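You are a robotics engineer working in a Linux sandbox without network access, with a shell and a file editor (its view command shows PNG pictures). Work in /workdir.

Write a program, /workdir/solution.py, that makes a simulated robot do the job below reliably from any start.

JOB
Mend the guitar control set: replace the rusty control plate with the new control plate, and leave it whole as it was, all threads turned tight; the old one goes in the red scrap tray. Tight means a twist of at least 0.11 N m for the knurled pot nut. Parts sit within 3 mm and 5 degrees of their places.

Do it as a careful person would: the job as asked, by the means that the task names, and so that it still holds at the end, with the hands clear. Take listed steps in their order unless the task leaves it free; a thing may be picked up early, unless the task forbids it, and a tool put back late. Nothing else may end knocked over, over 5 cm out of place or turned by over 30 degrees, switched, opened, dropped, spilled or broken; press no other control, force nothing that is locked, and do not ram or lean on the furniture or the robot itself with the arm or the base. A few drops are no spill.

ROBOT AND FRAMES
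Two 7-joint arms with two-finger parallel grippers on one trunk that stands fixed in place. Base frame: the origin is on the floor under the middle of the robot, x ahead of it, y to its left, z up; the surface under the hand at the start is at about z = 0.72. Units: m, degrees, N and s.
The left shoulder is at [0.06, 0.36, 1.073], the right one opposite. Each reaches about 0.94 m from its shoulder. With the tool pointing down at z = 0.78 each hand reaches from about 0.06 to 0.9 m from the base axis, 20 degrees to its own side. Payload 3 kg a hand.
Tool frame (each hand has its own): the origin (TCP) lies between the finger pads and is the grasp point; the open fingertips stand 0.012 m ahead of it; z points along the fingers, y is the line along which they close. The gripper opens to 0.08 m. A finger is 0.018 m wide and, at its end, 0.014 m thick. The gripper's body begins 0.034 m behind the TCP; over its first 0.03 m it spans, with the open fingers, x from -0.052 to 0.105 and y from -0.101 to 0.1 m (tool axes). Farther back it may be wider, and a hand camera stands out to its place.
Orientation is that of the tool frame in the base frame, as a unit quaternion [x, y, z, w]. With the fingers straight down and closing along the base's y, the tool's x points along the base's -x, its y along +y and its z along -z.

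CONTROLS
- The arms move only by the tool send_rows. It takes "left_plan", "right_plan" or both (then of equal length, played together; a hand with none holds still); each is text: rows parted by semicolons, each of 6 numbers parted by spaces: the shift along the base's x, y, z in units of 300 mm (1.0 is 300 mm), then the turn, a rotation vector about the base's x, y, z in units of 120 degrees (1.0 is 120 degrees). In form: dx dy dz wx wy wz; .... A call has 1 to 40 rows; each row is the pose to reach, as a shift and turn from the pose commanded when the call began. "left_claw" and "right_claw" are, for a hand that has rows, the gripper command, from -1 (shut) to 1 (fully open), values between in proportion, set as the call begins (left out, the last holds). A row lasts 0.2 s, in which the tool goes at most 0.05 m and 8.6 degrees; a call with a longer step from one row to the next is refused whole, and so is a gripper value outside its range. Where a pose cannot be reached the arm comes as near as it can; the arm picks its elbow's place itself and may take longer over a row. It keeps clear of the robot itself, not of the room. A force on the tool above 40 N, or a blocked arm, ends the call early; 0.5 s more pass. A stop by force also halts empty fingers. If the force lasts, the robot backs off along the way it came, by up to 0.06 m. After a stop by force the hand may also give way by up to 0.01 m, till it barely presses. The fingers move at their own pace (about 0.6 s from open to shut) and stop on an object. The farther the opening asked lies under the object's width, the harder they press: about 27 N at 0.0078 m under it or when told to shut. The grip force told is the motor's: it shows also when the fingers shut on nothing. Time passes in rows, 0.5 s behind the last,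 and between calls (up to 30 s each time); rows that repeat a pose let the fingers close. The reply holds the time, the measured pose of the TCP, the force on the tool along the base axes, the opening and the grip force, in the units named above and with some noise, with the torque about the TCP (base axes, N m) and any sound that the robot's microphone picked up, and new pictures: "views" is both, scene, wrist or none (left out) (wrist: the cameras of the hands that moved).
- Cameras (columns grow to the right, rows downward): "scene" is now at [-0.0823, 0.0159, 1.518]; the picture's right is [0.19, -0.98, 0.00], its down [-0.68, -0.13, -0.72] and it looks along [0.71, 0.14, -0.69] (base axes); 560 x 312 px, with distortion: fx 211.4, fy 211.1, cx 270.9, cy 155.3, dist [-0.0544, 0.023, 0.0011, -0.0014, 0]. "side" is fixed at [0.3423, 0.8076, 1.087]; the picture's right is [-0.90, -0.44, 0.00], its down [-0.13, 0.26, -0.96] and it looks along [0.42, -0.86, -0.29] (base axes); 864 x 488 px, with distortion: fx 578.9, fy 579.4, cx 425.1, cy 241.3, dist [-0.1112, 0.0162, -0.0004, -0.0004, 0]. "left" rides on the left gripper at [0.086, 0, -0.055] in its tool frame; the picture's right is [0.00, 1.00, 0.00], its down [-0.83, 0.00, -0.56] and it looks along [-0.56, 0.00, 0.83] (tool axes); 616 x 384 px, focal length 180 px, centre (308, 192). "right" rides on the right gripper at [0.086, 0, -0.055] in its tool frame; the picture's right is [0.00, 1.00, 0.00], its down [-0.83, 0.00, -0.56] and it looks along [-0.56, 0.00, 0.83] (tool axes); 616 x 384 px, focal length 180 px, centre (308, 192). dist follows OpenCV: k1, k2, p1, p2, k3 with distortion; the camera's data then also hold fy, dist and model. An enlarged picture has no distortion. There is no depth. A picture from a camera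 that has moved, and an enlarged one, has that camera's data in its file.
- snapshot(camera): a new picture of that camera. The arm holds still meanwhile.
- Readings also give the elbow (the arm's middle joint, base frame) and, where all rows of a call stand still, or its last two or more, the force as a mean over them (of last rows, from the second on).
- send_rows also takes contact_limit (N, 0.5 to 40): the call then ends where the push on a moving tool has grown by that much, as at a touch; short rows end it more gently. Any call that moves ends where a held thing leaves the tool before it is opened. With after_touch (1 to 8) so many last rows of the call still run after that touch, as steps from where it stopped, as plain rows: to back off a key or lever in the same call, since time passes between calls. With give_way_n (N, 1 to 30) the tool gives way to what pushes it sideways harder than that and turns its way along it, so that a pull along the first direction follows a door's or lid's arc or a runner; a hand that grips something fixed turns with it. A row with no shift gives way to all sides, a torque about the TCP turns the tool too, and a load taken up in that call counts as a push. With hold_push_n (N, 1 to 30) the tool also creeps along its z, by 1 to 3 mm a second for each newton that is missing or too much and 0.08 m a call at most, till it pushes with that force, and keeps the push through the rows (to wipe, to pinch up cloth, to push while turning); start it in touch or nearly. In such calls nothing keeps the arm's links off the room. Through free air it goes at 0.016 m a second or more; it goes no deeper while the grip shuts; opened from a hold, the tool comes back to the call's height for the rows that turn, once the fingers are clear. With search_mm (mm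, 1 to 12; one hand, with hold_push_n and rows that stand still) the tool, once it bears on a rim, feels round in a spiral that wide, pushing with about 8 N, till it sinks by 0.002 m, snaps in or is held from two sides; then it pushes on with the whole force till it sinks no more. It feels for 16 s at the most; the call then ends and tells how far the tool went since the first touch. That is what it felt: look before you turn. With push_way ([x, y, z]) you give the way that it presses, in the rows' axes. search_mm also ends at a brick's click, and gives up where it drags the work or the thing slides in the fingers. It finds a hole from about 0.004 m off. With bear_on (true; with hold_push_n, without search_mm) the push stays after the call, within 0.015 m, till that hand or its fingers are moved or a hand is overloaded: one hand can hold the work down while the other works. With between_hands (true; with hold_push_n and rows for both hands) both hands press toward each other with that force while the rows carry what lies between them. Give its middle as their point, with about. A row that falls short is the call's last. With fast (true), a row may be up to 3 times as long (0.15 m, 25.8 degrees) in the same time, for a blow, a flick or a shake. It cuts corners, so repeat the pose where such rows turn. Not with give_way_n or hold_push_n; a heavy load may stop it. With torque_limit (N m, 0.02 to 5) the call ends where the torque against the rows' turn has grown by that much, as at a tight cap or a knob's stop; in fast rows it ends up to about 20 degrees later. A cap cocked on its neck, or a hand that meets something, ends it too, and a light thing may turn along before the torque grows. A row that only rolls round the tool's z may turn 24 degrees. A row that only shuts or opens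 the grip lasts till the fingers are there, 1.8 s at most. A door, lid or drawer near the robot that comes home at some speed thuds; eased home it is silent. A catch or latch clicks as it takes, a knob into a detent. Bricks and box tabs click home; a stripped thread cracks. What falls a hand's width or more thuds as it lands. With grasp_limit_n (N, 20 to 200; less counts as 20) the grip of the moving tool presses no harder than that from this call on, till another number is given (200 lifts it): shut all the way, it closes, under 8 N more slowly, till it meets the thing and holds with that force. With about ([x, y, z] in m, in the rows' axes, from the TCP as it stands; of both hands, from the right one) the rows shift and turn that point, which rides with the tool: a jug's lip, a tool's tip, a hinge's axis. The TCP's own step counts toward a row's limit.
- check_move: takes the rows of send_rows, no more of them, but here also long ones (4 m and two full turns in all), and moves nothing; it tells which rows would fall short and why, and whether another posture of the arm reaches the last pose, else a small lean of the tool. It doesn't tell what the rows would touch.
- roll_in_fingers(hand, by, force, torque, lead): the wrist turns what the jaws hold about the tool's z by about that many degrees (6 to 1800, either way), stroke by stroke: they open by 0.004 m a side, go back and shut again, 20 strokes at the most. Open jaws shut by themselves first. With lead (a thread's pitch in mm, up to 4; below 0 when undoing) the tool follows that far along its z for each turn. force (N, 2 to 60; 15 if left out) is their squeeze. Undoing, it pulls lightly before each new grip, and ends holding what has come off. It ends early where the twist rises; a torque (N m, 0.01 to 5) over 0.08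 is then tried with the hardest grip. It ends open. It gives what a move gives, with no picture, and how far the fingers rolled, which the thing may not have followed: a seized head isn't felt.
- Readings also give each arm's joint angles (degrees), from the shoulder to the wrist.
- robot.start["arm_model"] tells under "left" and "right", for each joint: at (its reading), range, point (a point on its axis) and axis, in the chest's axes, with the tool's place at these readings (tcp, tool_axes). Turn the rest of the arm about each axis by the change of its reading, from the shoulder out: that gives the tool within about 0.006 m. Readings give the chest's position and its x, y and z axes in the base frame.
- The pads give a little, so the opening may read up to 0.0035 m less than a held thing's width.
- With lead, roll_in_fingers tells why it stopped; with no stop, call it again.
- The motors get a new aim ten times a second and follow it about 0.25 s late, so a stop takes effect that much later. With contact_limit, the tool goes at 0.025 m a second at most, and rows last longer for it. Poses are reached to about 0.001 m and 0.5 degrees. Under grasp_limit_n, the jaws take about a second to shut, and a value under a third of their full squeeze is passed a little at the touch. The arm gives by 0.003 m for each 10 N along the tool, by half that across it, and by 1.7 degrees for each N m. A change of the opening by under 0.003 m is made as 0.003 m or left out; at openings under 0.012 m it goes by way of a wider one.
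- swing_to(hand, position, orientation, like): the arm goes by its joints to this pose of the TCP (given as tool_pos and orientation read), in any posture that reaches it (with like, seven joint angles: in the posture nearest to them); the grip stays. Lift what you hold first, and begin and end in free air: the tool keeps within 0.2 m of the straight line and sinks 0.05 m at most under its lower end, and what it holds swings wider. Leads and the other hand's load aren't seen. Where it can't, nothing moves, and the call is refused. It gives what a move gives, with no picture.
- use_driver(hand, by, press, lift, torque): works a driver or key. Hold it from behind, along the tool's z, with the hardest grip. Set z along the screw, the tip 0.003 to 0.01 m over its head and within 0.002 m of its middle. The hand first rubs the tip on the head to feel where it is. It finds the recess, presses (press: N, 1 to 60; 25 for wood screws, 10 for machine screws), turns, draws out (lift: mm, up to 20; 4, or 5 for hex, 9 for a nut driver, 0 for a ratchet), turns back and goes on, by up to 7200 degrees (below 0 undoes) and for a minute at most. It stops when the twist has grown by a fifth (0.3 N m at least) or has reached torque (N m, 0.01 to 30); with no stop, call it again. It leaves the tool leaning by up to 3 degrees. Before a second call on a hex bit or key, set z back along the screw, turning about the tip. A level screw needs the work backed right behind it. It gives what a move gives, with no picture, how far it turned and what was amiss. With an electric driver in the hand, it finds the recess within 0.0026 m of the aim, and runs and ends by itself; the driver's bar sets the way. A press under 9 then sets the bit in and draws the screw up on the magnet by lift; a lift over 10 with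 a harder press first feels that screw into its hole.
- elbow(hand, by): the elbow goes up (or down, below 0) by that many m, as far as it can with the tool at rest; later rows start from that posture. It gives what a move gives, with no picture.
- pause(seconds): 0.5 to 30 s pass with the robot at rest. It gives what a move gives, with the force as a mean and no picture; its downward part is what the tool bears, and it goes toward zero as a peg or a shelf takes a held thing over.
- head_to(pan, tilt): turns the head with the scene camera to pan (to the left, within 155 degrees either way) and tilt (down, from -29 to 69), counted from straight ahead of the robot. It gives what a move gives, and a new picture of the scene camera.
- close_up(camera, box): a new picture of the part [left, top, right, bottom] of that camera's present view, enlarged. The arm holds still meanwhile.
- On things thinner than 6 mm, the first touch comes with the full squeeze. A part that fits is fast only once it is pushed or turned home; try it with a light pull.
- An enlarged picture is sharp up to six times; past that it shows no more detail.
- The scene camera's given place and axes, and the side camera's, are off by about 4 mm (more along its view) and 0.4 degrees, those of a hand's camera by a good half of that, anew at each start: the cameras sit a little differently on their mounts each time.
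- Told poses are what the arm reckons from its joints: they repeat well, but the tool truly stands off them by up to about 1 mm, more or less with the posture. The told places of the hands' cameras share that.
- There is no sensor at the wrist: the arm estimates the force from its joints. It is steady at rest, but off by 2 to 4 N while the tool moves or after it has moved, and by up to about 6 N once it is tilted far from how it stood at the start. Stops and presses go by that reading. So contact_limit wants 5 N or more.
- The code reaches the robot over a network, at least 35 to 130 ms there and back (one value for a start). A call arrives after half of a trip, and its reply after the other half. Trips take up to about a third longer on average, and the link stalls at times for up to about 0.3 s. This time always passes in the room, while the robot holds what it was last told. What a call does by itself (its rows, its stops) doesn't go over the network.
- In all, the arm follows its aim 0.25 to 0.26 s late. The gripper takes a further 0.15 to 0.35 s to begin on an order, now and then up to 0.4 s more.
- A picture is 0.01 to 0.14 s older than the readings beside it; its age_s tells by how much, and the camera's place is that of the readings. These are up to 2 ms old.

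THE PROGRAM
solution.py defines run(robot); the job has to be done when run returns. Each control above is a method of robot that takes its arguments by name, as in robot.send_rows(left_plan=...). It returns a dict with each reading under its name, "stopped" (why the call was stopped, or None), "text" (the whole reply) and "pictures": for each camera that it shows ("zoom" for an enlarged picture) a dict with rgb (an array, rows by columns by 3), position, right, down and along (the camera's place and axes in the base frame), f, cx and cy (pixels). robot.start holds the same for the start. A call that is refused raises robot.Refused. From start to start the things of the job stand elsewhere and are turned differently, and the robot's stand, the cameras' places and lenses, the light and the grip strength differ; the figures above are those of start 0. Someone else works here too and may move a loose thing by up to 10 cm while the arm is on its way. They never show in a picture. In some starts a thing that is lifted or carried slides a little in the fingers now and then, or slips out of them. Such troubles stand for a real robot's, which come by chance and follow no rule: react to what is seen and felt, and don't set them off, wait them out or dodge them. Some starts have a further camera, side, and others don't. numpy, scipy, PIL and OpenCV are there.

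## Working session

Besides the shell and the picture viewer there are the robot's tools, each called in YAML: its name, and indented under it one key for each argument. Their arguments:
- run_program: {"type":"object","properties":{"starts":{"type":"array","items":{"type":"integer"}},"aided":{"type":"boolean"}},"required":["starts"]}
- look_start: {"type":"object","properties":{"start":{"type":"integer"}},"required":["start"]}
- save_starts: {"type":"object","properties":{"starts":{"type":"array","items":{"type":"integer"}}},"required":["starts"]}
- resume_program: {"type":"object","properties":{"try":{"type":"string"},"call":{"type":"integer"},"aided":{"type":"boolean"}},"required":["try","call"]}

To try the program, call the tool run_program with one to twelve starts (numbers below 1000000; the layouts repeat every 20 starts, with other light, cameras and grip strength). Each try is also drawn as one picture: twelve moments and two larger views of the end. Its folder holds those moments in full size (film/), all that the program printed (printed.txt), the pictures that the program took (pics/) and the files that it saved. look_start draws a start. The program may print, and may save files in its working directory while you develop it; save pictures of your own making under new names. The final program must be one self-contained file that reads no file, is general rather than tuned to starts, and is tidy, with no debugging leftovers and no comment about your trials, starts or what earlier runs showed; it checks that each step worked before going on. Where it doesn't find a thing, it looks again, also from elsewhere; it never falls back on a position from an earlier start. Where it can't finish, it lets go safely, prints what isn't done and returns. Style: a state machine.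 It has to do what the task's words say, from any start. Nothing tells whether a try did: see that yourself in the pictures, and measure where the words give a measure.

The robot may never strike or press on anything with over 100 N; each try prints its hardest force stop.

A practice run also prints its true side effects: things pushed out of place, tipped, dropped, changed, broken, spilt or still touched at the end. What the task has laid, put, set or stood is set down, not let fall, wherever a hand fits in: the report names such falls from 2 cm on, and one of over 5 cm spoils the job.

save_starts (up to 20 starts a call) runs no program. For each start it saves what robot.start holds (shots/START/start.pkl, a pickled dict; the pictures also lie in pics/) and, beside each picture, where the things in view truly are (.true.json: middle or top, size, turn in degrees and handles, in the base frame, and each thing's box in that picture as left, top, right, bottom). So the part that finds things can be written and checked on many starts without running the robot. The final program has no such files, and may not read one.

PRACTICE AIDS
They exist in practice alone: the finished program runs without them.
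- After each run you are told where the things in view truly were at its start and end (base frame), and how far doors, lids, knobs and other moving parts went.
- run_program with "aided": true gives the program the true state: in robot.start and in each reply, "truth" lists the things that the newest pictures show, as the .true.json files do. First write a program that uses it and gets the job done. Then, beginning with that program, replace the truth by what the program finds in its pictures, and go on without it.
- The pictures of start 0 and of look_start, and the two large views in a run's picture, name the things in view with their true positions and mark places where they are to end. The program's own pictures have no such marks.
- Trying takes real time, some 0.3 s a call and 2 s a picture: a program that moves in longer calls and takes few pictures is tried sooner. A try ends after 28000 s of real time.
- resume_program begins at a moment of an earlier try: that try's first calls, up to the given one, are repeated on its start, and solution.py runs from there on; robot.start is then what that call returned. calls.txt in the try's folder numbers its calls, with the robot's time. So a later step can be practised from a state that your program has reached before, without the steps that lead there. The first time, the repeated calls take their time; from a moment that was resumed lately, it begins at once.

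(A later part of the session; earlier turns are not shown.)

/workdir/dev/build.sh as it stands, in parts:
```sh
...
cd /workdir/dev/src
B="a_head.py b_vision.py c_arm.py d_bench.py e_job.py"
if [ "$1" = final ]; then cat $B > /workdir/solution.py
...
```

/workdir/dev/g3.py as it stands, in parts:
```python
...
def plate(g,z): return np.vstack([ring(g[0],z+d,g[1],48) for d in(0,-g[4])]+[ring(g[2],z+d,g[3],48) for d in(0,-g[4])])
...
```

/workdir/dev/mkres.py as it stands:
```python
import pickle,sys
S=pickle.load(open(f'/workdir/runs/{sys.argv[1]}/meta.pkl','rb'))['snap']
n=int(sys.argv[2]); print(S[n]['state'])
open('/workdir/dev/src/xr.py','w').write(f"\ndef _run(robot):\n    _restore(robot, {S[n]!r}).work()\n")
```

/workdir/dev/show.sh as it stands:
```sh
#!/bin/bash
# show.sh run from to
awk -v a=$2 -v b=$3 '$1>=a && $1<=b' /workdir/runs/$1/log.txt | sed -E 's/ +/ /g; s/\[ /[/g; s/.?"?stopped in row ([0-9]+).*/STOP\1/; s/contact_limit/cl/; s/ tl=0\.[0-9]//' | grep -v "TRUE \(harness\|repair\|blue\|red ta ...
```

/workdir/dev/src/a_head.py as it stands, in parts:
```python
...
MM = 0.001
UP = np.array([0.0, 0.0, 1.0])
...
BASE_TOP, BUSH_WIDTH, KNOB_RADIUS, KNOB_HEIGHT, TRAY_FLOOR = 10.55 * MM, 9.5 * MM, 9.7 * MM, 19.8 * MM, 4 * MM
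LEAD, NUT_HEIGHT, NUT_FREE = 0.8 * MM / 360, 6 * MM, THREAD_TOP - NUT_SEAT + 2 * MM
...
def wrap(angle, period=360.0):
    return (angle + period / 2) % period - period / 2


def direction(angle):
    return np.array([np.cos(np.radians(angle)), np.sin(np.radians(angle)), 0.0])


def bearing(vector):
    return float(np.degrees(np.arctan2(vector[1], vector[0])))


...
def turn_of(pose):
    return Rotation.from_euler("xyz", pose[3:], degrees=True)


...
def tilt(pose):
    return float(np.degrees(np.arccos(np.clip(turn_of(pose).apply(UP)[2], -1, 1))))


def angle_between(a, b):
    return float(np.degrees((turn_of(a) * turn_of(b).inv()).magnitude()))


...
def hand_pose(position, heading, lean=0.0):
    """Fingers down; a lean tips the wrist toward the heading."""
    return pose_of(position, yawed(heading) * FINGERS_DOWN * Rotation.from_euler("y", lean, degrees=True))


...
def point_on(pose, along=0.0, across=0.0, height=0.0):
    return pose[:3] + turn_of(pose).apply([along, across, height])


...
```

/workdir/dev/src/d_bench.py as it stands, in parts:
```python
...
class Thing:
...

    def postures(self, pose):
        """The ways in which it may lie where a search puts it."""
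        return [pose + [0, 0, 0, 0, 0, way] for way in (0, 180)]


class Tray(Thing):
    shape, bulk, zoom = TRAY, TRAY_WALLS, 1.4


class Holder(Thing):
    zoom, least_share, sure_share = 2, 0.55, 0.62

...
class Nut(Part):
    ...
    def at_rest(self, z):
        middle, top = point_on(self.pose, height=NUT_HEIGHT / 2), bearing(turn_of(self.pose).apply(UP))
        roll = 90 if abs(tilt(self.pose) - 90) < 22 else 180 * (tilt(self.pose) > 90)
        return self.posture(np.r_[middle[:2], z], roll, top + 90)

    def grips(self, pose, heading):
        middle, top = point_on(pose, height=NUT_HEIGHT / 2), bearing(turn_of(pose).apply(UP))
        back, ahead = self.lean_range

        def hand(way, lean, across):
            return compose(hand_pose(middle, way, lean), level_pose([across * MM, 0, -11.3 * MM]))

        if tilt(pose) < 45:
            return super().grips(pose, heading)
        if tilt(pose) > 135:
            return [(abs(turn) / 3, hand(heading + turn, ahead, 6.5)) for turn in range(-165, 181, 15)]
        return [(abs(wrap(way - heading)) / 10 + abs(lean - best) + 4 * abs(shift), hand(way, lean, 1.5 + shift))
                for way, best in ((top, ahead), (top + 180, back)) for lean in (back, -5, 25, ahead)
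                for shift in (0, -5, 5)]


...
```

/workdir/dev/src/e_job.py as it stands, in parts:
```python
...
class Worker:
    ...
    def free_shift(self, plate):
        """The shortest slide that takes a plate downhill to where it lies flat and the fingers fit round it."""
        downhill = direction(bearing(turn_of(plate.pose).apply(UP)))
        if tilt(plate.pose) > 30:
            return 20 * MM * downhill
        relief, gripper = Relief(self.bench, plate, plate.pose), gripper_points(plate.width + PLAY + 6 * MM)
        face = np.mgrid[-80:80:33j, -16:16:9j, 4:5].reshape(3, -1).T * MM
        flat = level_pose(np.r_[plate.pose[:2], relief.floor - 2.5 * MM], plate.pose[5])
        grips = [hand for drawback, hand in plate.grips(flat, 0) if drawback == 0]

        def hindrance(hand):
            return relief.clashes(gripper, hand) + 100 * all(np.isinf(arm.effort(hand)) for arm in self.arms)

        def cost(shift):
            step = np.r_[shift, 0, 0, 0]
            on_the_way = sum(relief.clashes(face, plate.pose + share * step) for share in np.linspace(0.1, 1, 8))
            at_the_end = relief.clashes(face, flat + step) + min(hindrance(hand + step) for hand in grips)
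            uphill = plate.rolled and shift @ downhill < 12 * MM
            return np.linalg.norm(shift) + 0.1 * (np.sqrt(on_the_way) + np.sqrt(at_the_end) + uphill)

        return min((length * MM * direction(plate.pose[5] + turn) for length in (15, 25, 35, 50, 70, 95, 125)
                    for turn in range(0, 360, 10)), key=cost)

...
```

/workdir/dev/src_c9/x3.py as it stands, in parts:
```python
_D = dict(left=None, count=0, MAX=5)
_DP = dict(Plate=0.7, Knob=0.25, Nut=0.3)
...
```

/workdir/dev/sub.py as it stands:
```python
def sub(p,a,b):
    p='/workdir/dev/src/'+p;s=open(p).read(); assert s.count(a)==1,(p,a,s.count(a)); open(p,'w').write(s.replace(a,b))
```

```bash
cd /workdir/dev; ./show.sh 050_start123 59 80 210 | grep -E "fit|==|cand|!!"; echo ...; ./show.sh 050_start123 560 596 230
```

```text
 61 98.0 !! SETBACK park the right hand was stopped on its way
 61 98.0 == recover middle knob
 63 99.9 == find middle knob
 67 104.8 fit KNOB [65, 67] q=0.30 [734.4 -33.2 780.5 0. 0. -91. ] d [-0.4 0.8 0. 0. 0. -0.7] 
 69 108.3 cand [69] ['0.91 [658.4 -29.9 729. 0. ]', '0.24 [616.4 -46.4 729. 0. ]', '0.21 [659.9 -8.9 729. 0. ]']
 73 113.3 fit KNOB [71, 73] q=0.96 [650.4 -27.2 738.7 90. 0. 77.1] d [-8. 2.8 9.7 90. 0. 77.1] 
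 73 113.3 == undo_nut outer nut
 79 121.8 fit HOLDER [79] q=0.92 [734.3 -29.9 729. 0. 0. -90.4] d [-0.6 0.1 0. 0. 0. -0.1] 
...
 560 940.8 fit HOLDER [560] q=0.84 [734.8 -30.3 729. 0. 0. -90.3] d [0. -0. 0. 0. 0. 0.] 
 561 942.5 r 3 [0.5 0.4 0. -0. -0.1 0.1] -> [735. -87.7 826.9] h=-0.3 w=0.0 g=27.8 F=[0.1, -0.2, -2.0] Mz=0.04 
 562 943.7 r 3 [-0.5 -0.6 0.2 -0. -0.1 0.1] -> [735.2 -88.5 827.3] h=0.1 w=0.0 g=28.2 F=[-0.4, 0.5, -2.0] Mz=0.07 
 563 945.1 r 4 [-0.7 0.2 -9. 0. 0.2 -0.4] {'cl': 9} -> [733.8 -88.6 818.2] h=-0.3 w=0.0 g=27.8 F=[0.0, -0.2, -0.6] Mz=0.08 
 564 950.1 r 24 [0. 0. -24. 0. 0. 0.] {'cl': 26} -> [734.6 -88.9 811.8] h=-0.5 w=0.0 g=28.4 F=[0.4, 0.8, 1.3] Mz=-0.01 ['heard: snap',STOP22
 565 951.3 r 3 [0. 0. 25. 0. 0. 0.] -> [733.7 -87.9 835.7] h=-0.5 w=0.0 g=28.0 F=[0.8, 0.5, -1.3] Mz=-0.05 
 565 951.3 == pick_up middle knob
 566 952.7 r 1 [0. 0. 0. 0. 0. 0.] o=28 -> [733.6 -87.9 836.2] h=-0.5 w=27.9 g=0.0 F=[0.6, 0.6, -0.8] Mz=-0.12 
 567 955.0 r 9 [-79.5 56.7 -10.2 4.4 37.7 -12. ] -> [654.8 -31.5 826.2] h=-12.9 tl=38.0 w=27.9 g=0.0 F=[0.3, 1.7, -1.2] Mz=0.02 
 568 957.3 r 4 [-0.7 0.3 -31.5 0. -0. -0.1] {'cl': 12} -> [654.1 -31.3 794.7] h=-12.9 tl=38.0 w=27.9 g=0.1 F=[1.5, 1.5, -0.3] Mz=0.16 
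 569 957.3 fit KNOB [569] q=0.93 [650.5 -26.7 738.7 90. 0. 75.9] d [0. 0.5 0. 0. 0. -1.2] 
 570 958.6 r 3 [4.1 2.7 0. 0. -0. -1.2] {'cl': 12} -> [658.2 -28.6 794.8] h=-13.9 tl=37.9 w=27.9 g=0.1 F=[1.5, 1.1, -1.2] Mz=0.09 
 571 960.1 r 11 [0. -0. -43.1 0.1 0. -0.3] {'cl': 9} -> [658.9 -28.3 784. ] h=-14.4 tl=37.8 w=27.9 g=0.1 F=[0.7, 0.9, 0.4] Mz=0.1 STOP4
 571 960.1 !! SETBACK pick_up the right hand was stopped on its way
 571 960.1 == recover middle knob
 572 960.9 r 1 [0. 0. 0. 0. 0. 0.] -> [658.4 -28.4 783.7] h=-14.4 tl=37.9 w=27.9 g=0.0 F=[1.4, 1.1, -0.9] Mz=0.13 
 573 963.2 r 9 [0. 0. 42.3 0. 0. 0. ] -> [657.8 -28.4 826.3] h=-14.4 tl=37.9 w=27.9 g=0.1 F=[-0.4, 1.4, -0.7] Mz=-0.1 
 573 963.2 == pick_up middle knob
 574 964.0 r 1 [0. 0. 0. 0. 0. 0.] o=28 -> [657.6 -28.5 825.9] h=-14.4 tl=37.9 w=27.9 g=0.0 F=[-0.4, 1.4, -0.8] Mz=-0.11 
 575 966.3 r 4 [-2.3 -1.7 -31.2 0.1 0.1 0.2] {'cl': 12} -> [655.2 -30.3 795.4] h=-13.8 tl=38.0 w=27.9 g=0.1 F=[-0.3, 0.4, 0.2] Mz=0.1 
 576 966.3 fit KNOB [576] q=0.93 [650.4 -26.9 738.7 90. 0. 75.5] d [-0. -0.2 0. 0. 0. -0.4] 
 577 967.6 r 3 [3. 1.4 -0.7 -0.3 0.1 -0.5] {'cl': 12} -> [658.3 -29.2 794.9] h=-14.6 tl=37.9 w=27.9 g=0.1 F=[-0.4, 0.4, -0.9] Mz=-0.01 
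 578 969.1 r 11 [-0.1 0.3 -43.2 0.2 0.1 0. ] {'cl': 9} -> [659.2 -28.1 783.7] h=-14.6 tl=37.7 w=27.9 g=0.0 F=[0.7, 0.0, -1.7] Mz=-0.01 STOP4
 578 969.1 !! SETBACK pick_up the right hand was stopped on its way
 578 969.1 == recover middle knob
 579 969.9 r 1 [0. 0. 0. 0. 0. 0.] -> [658.5 -28.5 783.2] h=-14.6 tl=37.9 w=27.9 g=0.0 F=[0.5, 0.0, -1.9] Mz=-0.04 
 580 972.3 r 9 [0. 0. 42.8 0. 0. 0. ] -> [658.7 -28.6 826. ] h=-14.7 tl=37.9 w=27.9 g=0.2 F=[-0.5, 0.4, -0.6] Mz=-0.13 
 580 972.3 == pick_up middle knob
 581 973.1 r 1 [0. 0. 0. 0. 0. 0.] o=28 -> [658.7 -28.6 826.2] h=-14.8 tl=37.9 w=27.9 g=0.2 F=[-0.4, 0.4, -0.7] Mz=-0.12 
 582 975.4 r 4 [-2.8 -1.5 -31.5 0.2 0.1 0.1] {'cl': 12} -> [655.6 -30.7 794.9] h=-14.2 tl=38.1 w=27.9 g=0.0 F=[0.0, 1.6, -0.8] Mz=0.16 
 583 975.4 fit KNOB [583] q=0.95 [650.4 -26.8 738.7 90. 0. 75.7] d [-0. 0. 0. 0. 0. 0.2] 
 584 976.7 r 3 [2.5 1.9 -0.2 -0.3 -0.1 0.1] {'cl': 12} -> [658.1 -28.8 794.5] h=-14.2 tl=37.9 w=27.9 g=0.0 F=[-0.3, 1.3, -0.7] Mz=0.03 
 585 978.1 r 11 [0. -0. -42.8 0. 0.1 -0.1] {'cl': 9} -> [658.8 -28.2 782.3] h=-14.3 tl=37.7 w=27.9 g=0.0 F=[-0.4, 2.3, -0.4] Mz=0.14 STOP4
 585 978.1 !! SETBACK pick_up the right hand was stopped on its way
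 585 978.1 == recover middle knob
 586 979.0 r 1 [0. 0. 0. 0. 0. 0.] -> [658.3 -28.4 782. ] h=-14.2 tl=37.9 w=27.9 g=0.1 F=[-0.2, 2.3, -0.8] Mz=0.16 
 587 981.4 r 9 [0. 0. 44. 0. 0. 0.] -> [658.7 -28.6 826.4] h=-14.2 tl=37.9 w=27.9 g=0.1 F=[0.9, 0.8, -1.4] Mz=-0.14 
 587 981.4 == pick_up middle knob
 588 982.2 r 1 [0. 0. 0. 0. 0. 0.] o=28 -> [658.5 -28.6 826. ] h=-14.2 tl=37.9 w=27.9 g=0.0 F=[1.0, 0.8, -1.7] Mz=-0.14 
 589 984.4 r 4 [-2.9 -1.6 -31.3 0. 0.1 -0.1] {'cl': 12} -> [655.5 -29.8 794.6] h=-14.2 tl=37.9 w=27.9 g=0.1 F=[0.7, 1.7, -0.2] Mz=0.11 
 590 984.4 fit KNOB [590] q=0.95 [650.5 -26.8 738.7 90. 0. 75.4] d [0.1 0.1 0. 0. 0. -0.2] 
 591 985.8 r 3 [2.7 1. 0.1 0. 0.1 -0.4] {'cl': 12} -> [657.4 -28.9 794.7] h=-14.8 tl=38.4 w=27.9 g=0.0 F=[0.8, 1.5, -0.1] Mz=0.05 
 592 987.0 r 3 [0.8 0.1 0. 0. -0.4 0.1] -> [658.8 -29.1 795. ] h=-14.7 tl=37.9 w=27.9 g=0.1 F=[0.8, 1.1, 0.1] Mz=0.09 
 593 988.2 r 3 [-0.6 0.3 -0.3 -0. 0.1 0.2] -> [658.7 -29. 794.9] h=-14.7 tl=37.9 w=27.9 g=0.1 F=[0.9, 1.1, 0.1] Mz=0.1 
 594 989.9 r 11 [-0.5 0.2 -43.2 -0. 0.1 0.2] {'cl': 9} -> [658.1 -27.4 779.8] h=-14.4 tl=37.9 w=27.9 g=0.1 F=[0.8, 1.2, -1.7] Mz=0.02 STOP5
 594 989.9 !! SETBACK pick_up the right hand was stopped on its way
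 594 989.9 == recover middle knob
 595 990.7 r 1 [0. 0. 0. 0. 0. 0.] -> [658.1 -28.6 780. ] h=-14.2 tl=38.0 w=27.9 g=0.0 F=[1.4, 1.1, -1.8] Mz=0.03 
 596 993.2 r 10 [0. 0. 46. 0. 0. 0.] -> [658.5 -28.6 826.3] h=-14.2 tl=38.0 w=27.9 g=0.1 F=[1.1, 0.8, -1.5] Mz=-0.03 
 596 993.2 == pick_up middle knob
```

```bash
cd /workdir/dev; ./show.sh 050_start113 230 330 190 | grep -E "fit|==|cand|!!|DROP" | head -24; ./show.sh 050_start113 485 530 190 | grep -E "fit|==|cand|!!|DROP" | head; ./show.sh 050_start122 455 560 190 | grep -E "fit|==|!!|DROP"; ls /workdir/runs/050_start123/pics/*.png | tail -8 | xargs -n1 basename | tr '\n' ' '
```

```text
 232 400.0 == scrap_plate rusty plate
 235 404.6 fit TRAY [235] q=0.57 [694. -129.6 729. 0. 0. -0.1] d [-0.5 1.4 0. 0. 0. 0.2] 
 236 409.2 DROP rusty plate
 238 412.4 !! SETBACK scrap_plate the right hand was stopped on its way
 238 412.4 == recover rusty plate
 241 416.7 == find rusty plate
 247 425.8 fit PLATE [243, 245, 247] q=0.68 [694. -127.9 733.5 -3.5 -0.1 180.1] d [0.1 0.2 -0.3 -4.7 0.3 0.3] 
 249 434.1 cand [249] ['0.37 [813.7 -0.2 729. 90. ]', '0.35 [813.7 -28.2 729. 90. ]', '0.34 [571.7 -48.2 729. 95. ]']
 251 437.8 cand [251] ['0.49 [811.7 -70.2 729. 90. ]', '0.43 [809.7 -98.2 729. -95. ]', '0.42 [813.7 -42.2 729. 90. ]']
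 253 442.9 cand [253] ['0.56 [813.7 -48.2 729. 90. ]', '0.51 [813.7 -20.2 729. 90. ]', '0.49 [811.7 -76.2 729. 90. ]']
 257 449.9 fit PLATE [255, 257] q=0.46 [817.2 -48.4 723.8 1.7 -0.2 90.3] d [3.5 -0.2 -5.2 1.7 -0.2 0.3] 
 261 457.1 fit PLATE [259, 261] q=0.46 [817.8 -21. 724.1 0.9 -0.2 90.3] d [4.1 -0.8 -4.9 0.9 -0.2 0.3] 
 263 461.0 cand [263] ['0.71 [675.7 -166.2 729. -180. ]', '0.67 [731.7 -168.2 729. 0. ]', '0.59 [703.7 -168.2 729. -180. ]']
 267 466.7 fit PLATE [265, 267] q=0.45 [675.5 -163.1 729.7 0.8 0.3 2.8] d [-0.2 3.1 0.7 0.8 0.3 182.8] 
 271 474.1 fit PLATE [269, 271] q=0.40 [731.1 -162.5 727.6 -0.7 0.4 2.7] d [-0.6 5.7 -1.4 -0.7 0.4 2.7] 
 275 481.5 fit PLATE [273, 275] q=0.43 [696.4 -162.6 730. 2. -0.3 2.7] d [-7.3 5.6 1. 2. -0.3 182.7] 
 277 483.6 cand [277] ['0.71 [671.7 -160.2 729. 0. ]', '0.63 [723.7 -158.2 729. 0. ]', '0.60 [669.7 -86.2 729. -175. ]']
 281 490.8 fit PLATE [279, 281] q=0.36 [670.7 -159.5 719.7 0.2 -1.4 178.1] d [-1. 0.7 -9.3 0.2 -1.4 178.1] 
 285 498.1 fit PLATE [283, 285] q=0.35 [718. -161.3 747.4 -1. 1.8 2.6] d [-5.7 -3.1 18.4 -1. 1.8 2.6] 
 289 505.4 fit PLATE [287, 289] q=0.39 [669.4 -93.9 740.2 0.2 2.2 0.8] d [-0.3 -7.7 11.2 0.2 2.2 175.8] 
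 291 510.5 cand [291] ['0.84 [671.7 -174.2 729. -180. ]', '0.76 [725.7 -174.2 729. 5. ]', '0.70 [725.7 -98.2 729. 0. ]']
 295 517.4 fit PLATE [293, 295] q=0.47 [669.8 -161.9 728.2 1.9 -0.1 2.7] d [-1.9 12.3 -0.8 1.9 -0.1 182.7] 
 299 524.7 fit PLATE [297, 299] q=0.39 [721.3 -164.6 733.5 0.7 -0.1 2.7] d [-4.4 9.6 4.5 0.7 -0.1 -2.3] 
 303 532.1 fit PLATE [301, 303] q=0.44 [720.7 -96.5 742.2 1.2 1.4 -1.6] d [-5. 1.7 13.2 1.2 1.4 -1.6] 
 485 872.1 fit PLATE [483, 485] q=0.31 [698. -166.6 737.2 -0.2 3. 175.6] d [-1.7 9.6 8.2 -0.2 3. 0.6] 
 485 872.1 !! SETBACK find the rusty plate is not to be seen
 485 872.1 == recover rusty plate
 486 873.3 == find rusty plate
 492 884.3 fit PLATE [488, 490, 492] q=0.67 [694.2 -128.1 733.5 -4.1 -0. 180.3] d [0.4 0.3 0.1 -4.2 0.3 0.2] 
 492 884.3 == check_tray rusty plate
 493 884.3 fit TRAY [493] q=0.62 [694.2 -130.1 729. 0. 0. -1.1] d [-0.6 0.1 0. 0. 0. -1.5] 
 493 884.3 == pick_up new plate
 498 901.1 fit PLATE [498] q=0.96 [645.2 264.2 737.9 -1.2 0.1 -90. ] d [0.3 -0.4 0. 0. 0. -0. ] 
 506 913.4 fit PLATE [506] q=0.95 [645.1 264.6 737.9 -1.2 0.1 -90.1] d [-0.2 0.3 0. 0. 0. -0.1] 
 458 777.7 fit HOLDER [458] q=0.83 [586.4 -31.1 729. 0. 0. -91. ] d [0.3 -0.2 0. 0. 0. -0.1] 
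 459 777.7 fit NUT [459] q=0.82 [586.3 -35.1 771.7 0. 0. -91. ] d [0. 0. -0.3 0. 0. 0. ] 
 459 777.7 == pick_up outer knob
 464 785.5 fit KNOB [464] q=0.52 [449.1 -68. 729. 0. 0. 0.5] d [-1.2 -0.2 0. 0. 0. 1.9] 
 464 785.5 !! SETBACK pick_up the outer knob is not where it was
 464 785.5 == recover outer knob
 466 788.5 == find outer knob
 472 795.2 fit KNOB [470, 472] q=0.61 [450.3 -68.1 729. 0. 0. 1. ] d [3. -0.3 0. 0. 0. 1. ] 
 478 804.4 fit KNOB [476, 478] q=0.57 [452.8 -58.3 729.7 90. 0. -2.7] d [1. 12.5 0.7 90. 0. -2.7] 
 484 816.3 fit KNOB [482, 484] q=0.60 [450.5 -67.7 729. 0. 0. -0.3] d [0.2 -2.9 0. 0. 0. -0.3] 
 490 826.0 fit KNOB [488, 490] q=0.63 [450.2 -67.7 729. 0. 0. 0.9] d [2.9 0. 0. 0. 0. 0.9] 
 490 826.0 == pick_up outer knob
 494 834.5 fit KNOB [494] q=0.51 [449.5 -68.1 729. 0. 0. 0.5] d [-0.7 -0.4 0. 0. 0. -0.3] 
 494 834.5 !! SETBACK pick_up the outer knob is not where it was
 494 834.5 == recover outer knob
 496 837.5 == find outer knob
 502 844.2 fit KNOB [500, 502] q=0.57 [449.9 -67.6 729. 0. 0. -1.7] d [2.7 0.1 0. 0. 0. -1.7] 
 508 853.4 fit KNOB [506, 508] q=0.62 [461.8 -68.2 729.7 90. 0. 267.6] d [10.1 2.6 0.7 90. 0. 267.6] 
 508 853.4 == pick_up outer knob
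 512 861.8 fit KNOB [512] q=0.71 [461.8 -68.9 729.7 90. 0. 262.8] d [-0.1 -0.7 0. 0. 0. -4.9] 
 520 873.2 fit KNOB [520] q=0.54 [460. -68.1 729.7 90. 0. 267.2] d [-1.8 0.8 0. 0. 0. 4.4] 
 522 877.0 == park outer knob
 532 893.7 fit KNOB [532] q=0.59 [389.7 -95.3 729. 0. 0. -89.8] d [1. 0.1 0. 0. 0. -0.9] 
 532 893.7 == pick_up outer knob
 537 903.2 fit KNOB [537] q=0.45 [389.8 -96.3 729. 0. 0. -89.3] d [0.1 -1. 0. 0. 0. 0.4] 
 537 903.2 !! SETBACK pick_up the outer knob is not where it was
 537 903.2 == recover outer knob
 539 906.1 == find outer knob
 545 913.8 fit KNOB [543, 545] q=0.67 [401.5 -93.7 729.7 90. 0. 276.6] d [13.3 0.1 0.7 90. 0. 276.6] 
 545 913.8 == pick_up outer knob
 552 931.2 fit KNOB [552] q=0.93 [400.8 -92.8 729.7 90. 0. 276.2] d [-0.7 0.9 0. 0. 0. -0.4] 
 559 941.6 fit KNOB [559] q=0.89 [400.6 -93. 729.7 90. 0. 276.2] d [-0.2 -0.2 0. 0. 0. -0. ] 
611_zoom.png 616_zoom.png 625_zoom.png 632_zoom.png 640_zoom.png 647_zoom.png 656_zoom.png 665_zoom.png 
```

```bash
cd /workdir/dev; cat > /tmp/ed.py <<'EOF'
from sub import sub
sub('d_bench.py', '''    def postures(self, pose):
        middle = pose[:3] + KNOB_RADIUS * UP
        return [pose] + [np.r_[middle - KNOB_HEIGHT / 2 * direction(yaw - 90), 90, 0, yaw] for yaw in range(0, 360, 30)]

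    def grips(self, pose, heading):
        if tilt(pose) < 45:
            return super().grips(pose, heading)
        place, dome = point_on(pose, height=8 * MM) + 6 * MM * UP, bearing(turn_of(pose).apply(UP))
        return [(abs(wrap(way - heading)) / 10, hand_pose(place, way, lean))
                for way, lean in zip((dome + 180, dome), self.lean_range)]
''', '''    @staticmethod
    def lying(place, dome):
        """The pose in which it lies on a place, with its dome toward that bearing."""
        return np.r_[place[:3] + KNOB_RADIUS * UP - KNOB_HEIGHT / 2 * direction(dome), 90, 0, dome + 90]

    def postures(self, pose):
        return [pose] + [self.lying(pose, dome) for dome in range(0, 360, 30)]

    def at_rest(self, z):
        if tilt(self.pose) < 45:
            return super().at_rest(z)
        return self.lying(np.r_[point_on(self.pose, height=KNOB_HEIGHT / 2)[:2], z], top_bearing(self.pose))

    def grips(self, pose, heading):
        if tilt(pose) < 45:
            return super().grips(pose, heading)
        place, dome = point_on(pose, height=8 * MM) + 6 * MM * UP, top_bearing(pose)
        back, ahead = self.lean_range
        return [(abs(wrap(way - heading)) / 10 + 2 * abs(lean - best), hand_pose(place, way, lean))
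                for way, best in ((dome, ahead), (dome + 180, back)) for lean in (back, 0, 20, ahead)]
''')
sub('a_head.py', '''def angle_between(a, b):
''', '''def top_bearing(pose):
    """The level direction toward which a tilted thing's top points."""
    return bearing(turn_of(pose).apply(UP))


def angle_between(a, b):
''')
sub('d_bench.py', "height=NUT_HEIGHT / 2), bearing(turn_of(self.pose).apply(UP))", "height=NUT_HEIGHT / 2), top_bearing(self.pose)")
sub('d_bench.py', "height=NUT_HEIGHT / 2), bearing(turn_of(pose).apply(UP))", "height=NUT_HEIGHT / 2), top_bearing(pose)")
sub('e_job.py', "direction(bearing(turn_of(plate.pose).apply(UP)))", "direction(top_bearing(plate.pose))")
EOF
PYTHONPATH=. python3 /tmp/ed.py; python3 mkres.py 050_start123 565; ./build.sh xr.py
```

```text
pick_up
1650 /workdir/solution.py
```

resume_program:
  try: "050_start123"
  call: 565

```text
start 123: the program ran to its end; ended at 1072 s after 77 calls; force stops 0; side effects: none; picture: runs/051_start123/film.png
truly, at the start (base frame, m): new control plate middle [0.695, 0.165, 0.739], turned -90.0 degrees; knurled pot nut middle [0.735, -0.034, 0.775], turned -90.0 degrees; knurled control knob middle [0.735, -0.034, 0.79], turned -90.0 degrees; knurled pot nut middle [0.735, -0.088, 0.775], turned -90.0 degrees; knurled control knob middle [0.735, -0.088, 0.79], turned -90.0 degrees; rusty control plate middle [0.735, -0.03, 0.771], turned -90.0 degrees; scrap tray top [0.745, -0.23, 0.733], turned -90.0 degrees; red scrap tray middle [0.745, -0.23, 0.74], turned -90.0 degrees; harness holder middle [0.735, -0.03, 0.761], turned -90.0 degrees; repair parts board middle [0.745, -0.03, 0.729], turned -90.0 degrees; blue flannel middle [0.88, -0.451, 0.737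], its own corners [[0.85, -0.378, 0.721], [0.806, -0.478, 0.722], [0.903, -0.547, 0.727], [0.954, -0.371, 0.723]], 30% lying open
truly, at the end (base frame, m): new control plate middle [0.735, -0.03, 0.771], turned -90.0 degrees; knurled pot nut middle [0.735, -0.034, 0.775], turned -122.0 degrees; knurled control knob middle [0.735, -0.034, 0.79], turned -110.0 degrees; knurled pot nut middle [0.735, -0.088, 0.775], turned 148.0 degrees; knurled control knob middle [0.735, -0.088, 0.79], turned -91.0 degrees; rusty control plate middle [0.745, -0.23, 0.734], turned 180.0 degrees; scrap tray top [0.745, -0.23, 0.733], turned -90.0 degrees
solution.py:1089: UserWarning: Gimbal lock detected. Setting third angle to zero since it is not possible to uniquely determine all angles.
  grip, clashes = compose(inverse(pose), hand), relief.clashes(gripper, hand)
The new plate is on, the nuts are tight, the knobs are fast and the rusty plate is in the tray.
calls 77 t 1072.4 cpu 3
```

```bash
cd /workdir/dev; cat > /tmp/ed.py <<'EOF'
from sub import sub
sub('d_bench.py', "for lean in (back, 0, 20, ahead)]", "for lean in (back, -5, 20, ahead)]")
EOF
PYTHONPATH=. python3 /tmp/ed.py; cat > src/x10.py <<'EOF'
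_DP.update(Plate=0.1, Knob=0.7, Nut=0.15); _D['MAX'] = 4
EOF
./build.sh x3.py x10.py
```

```text
1674 /workdir/solution.py
```

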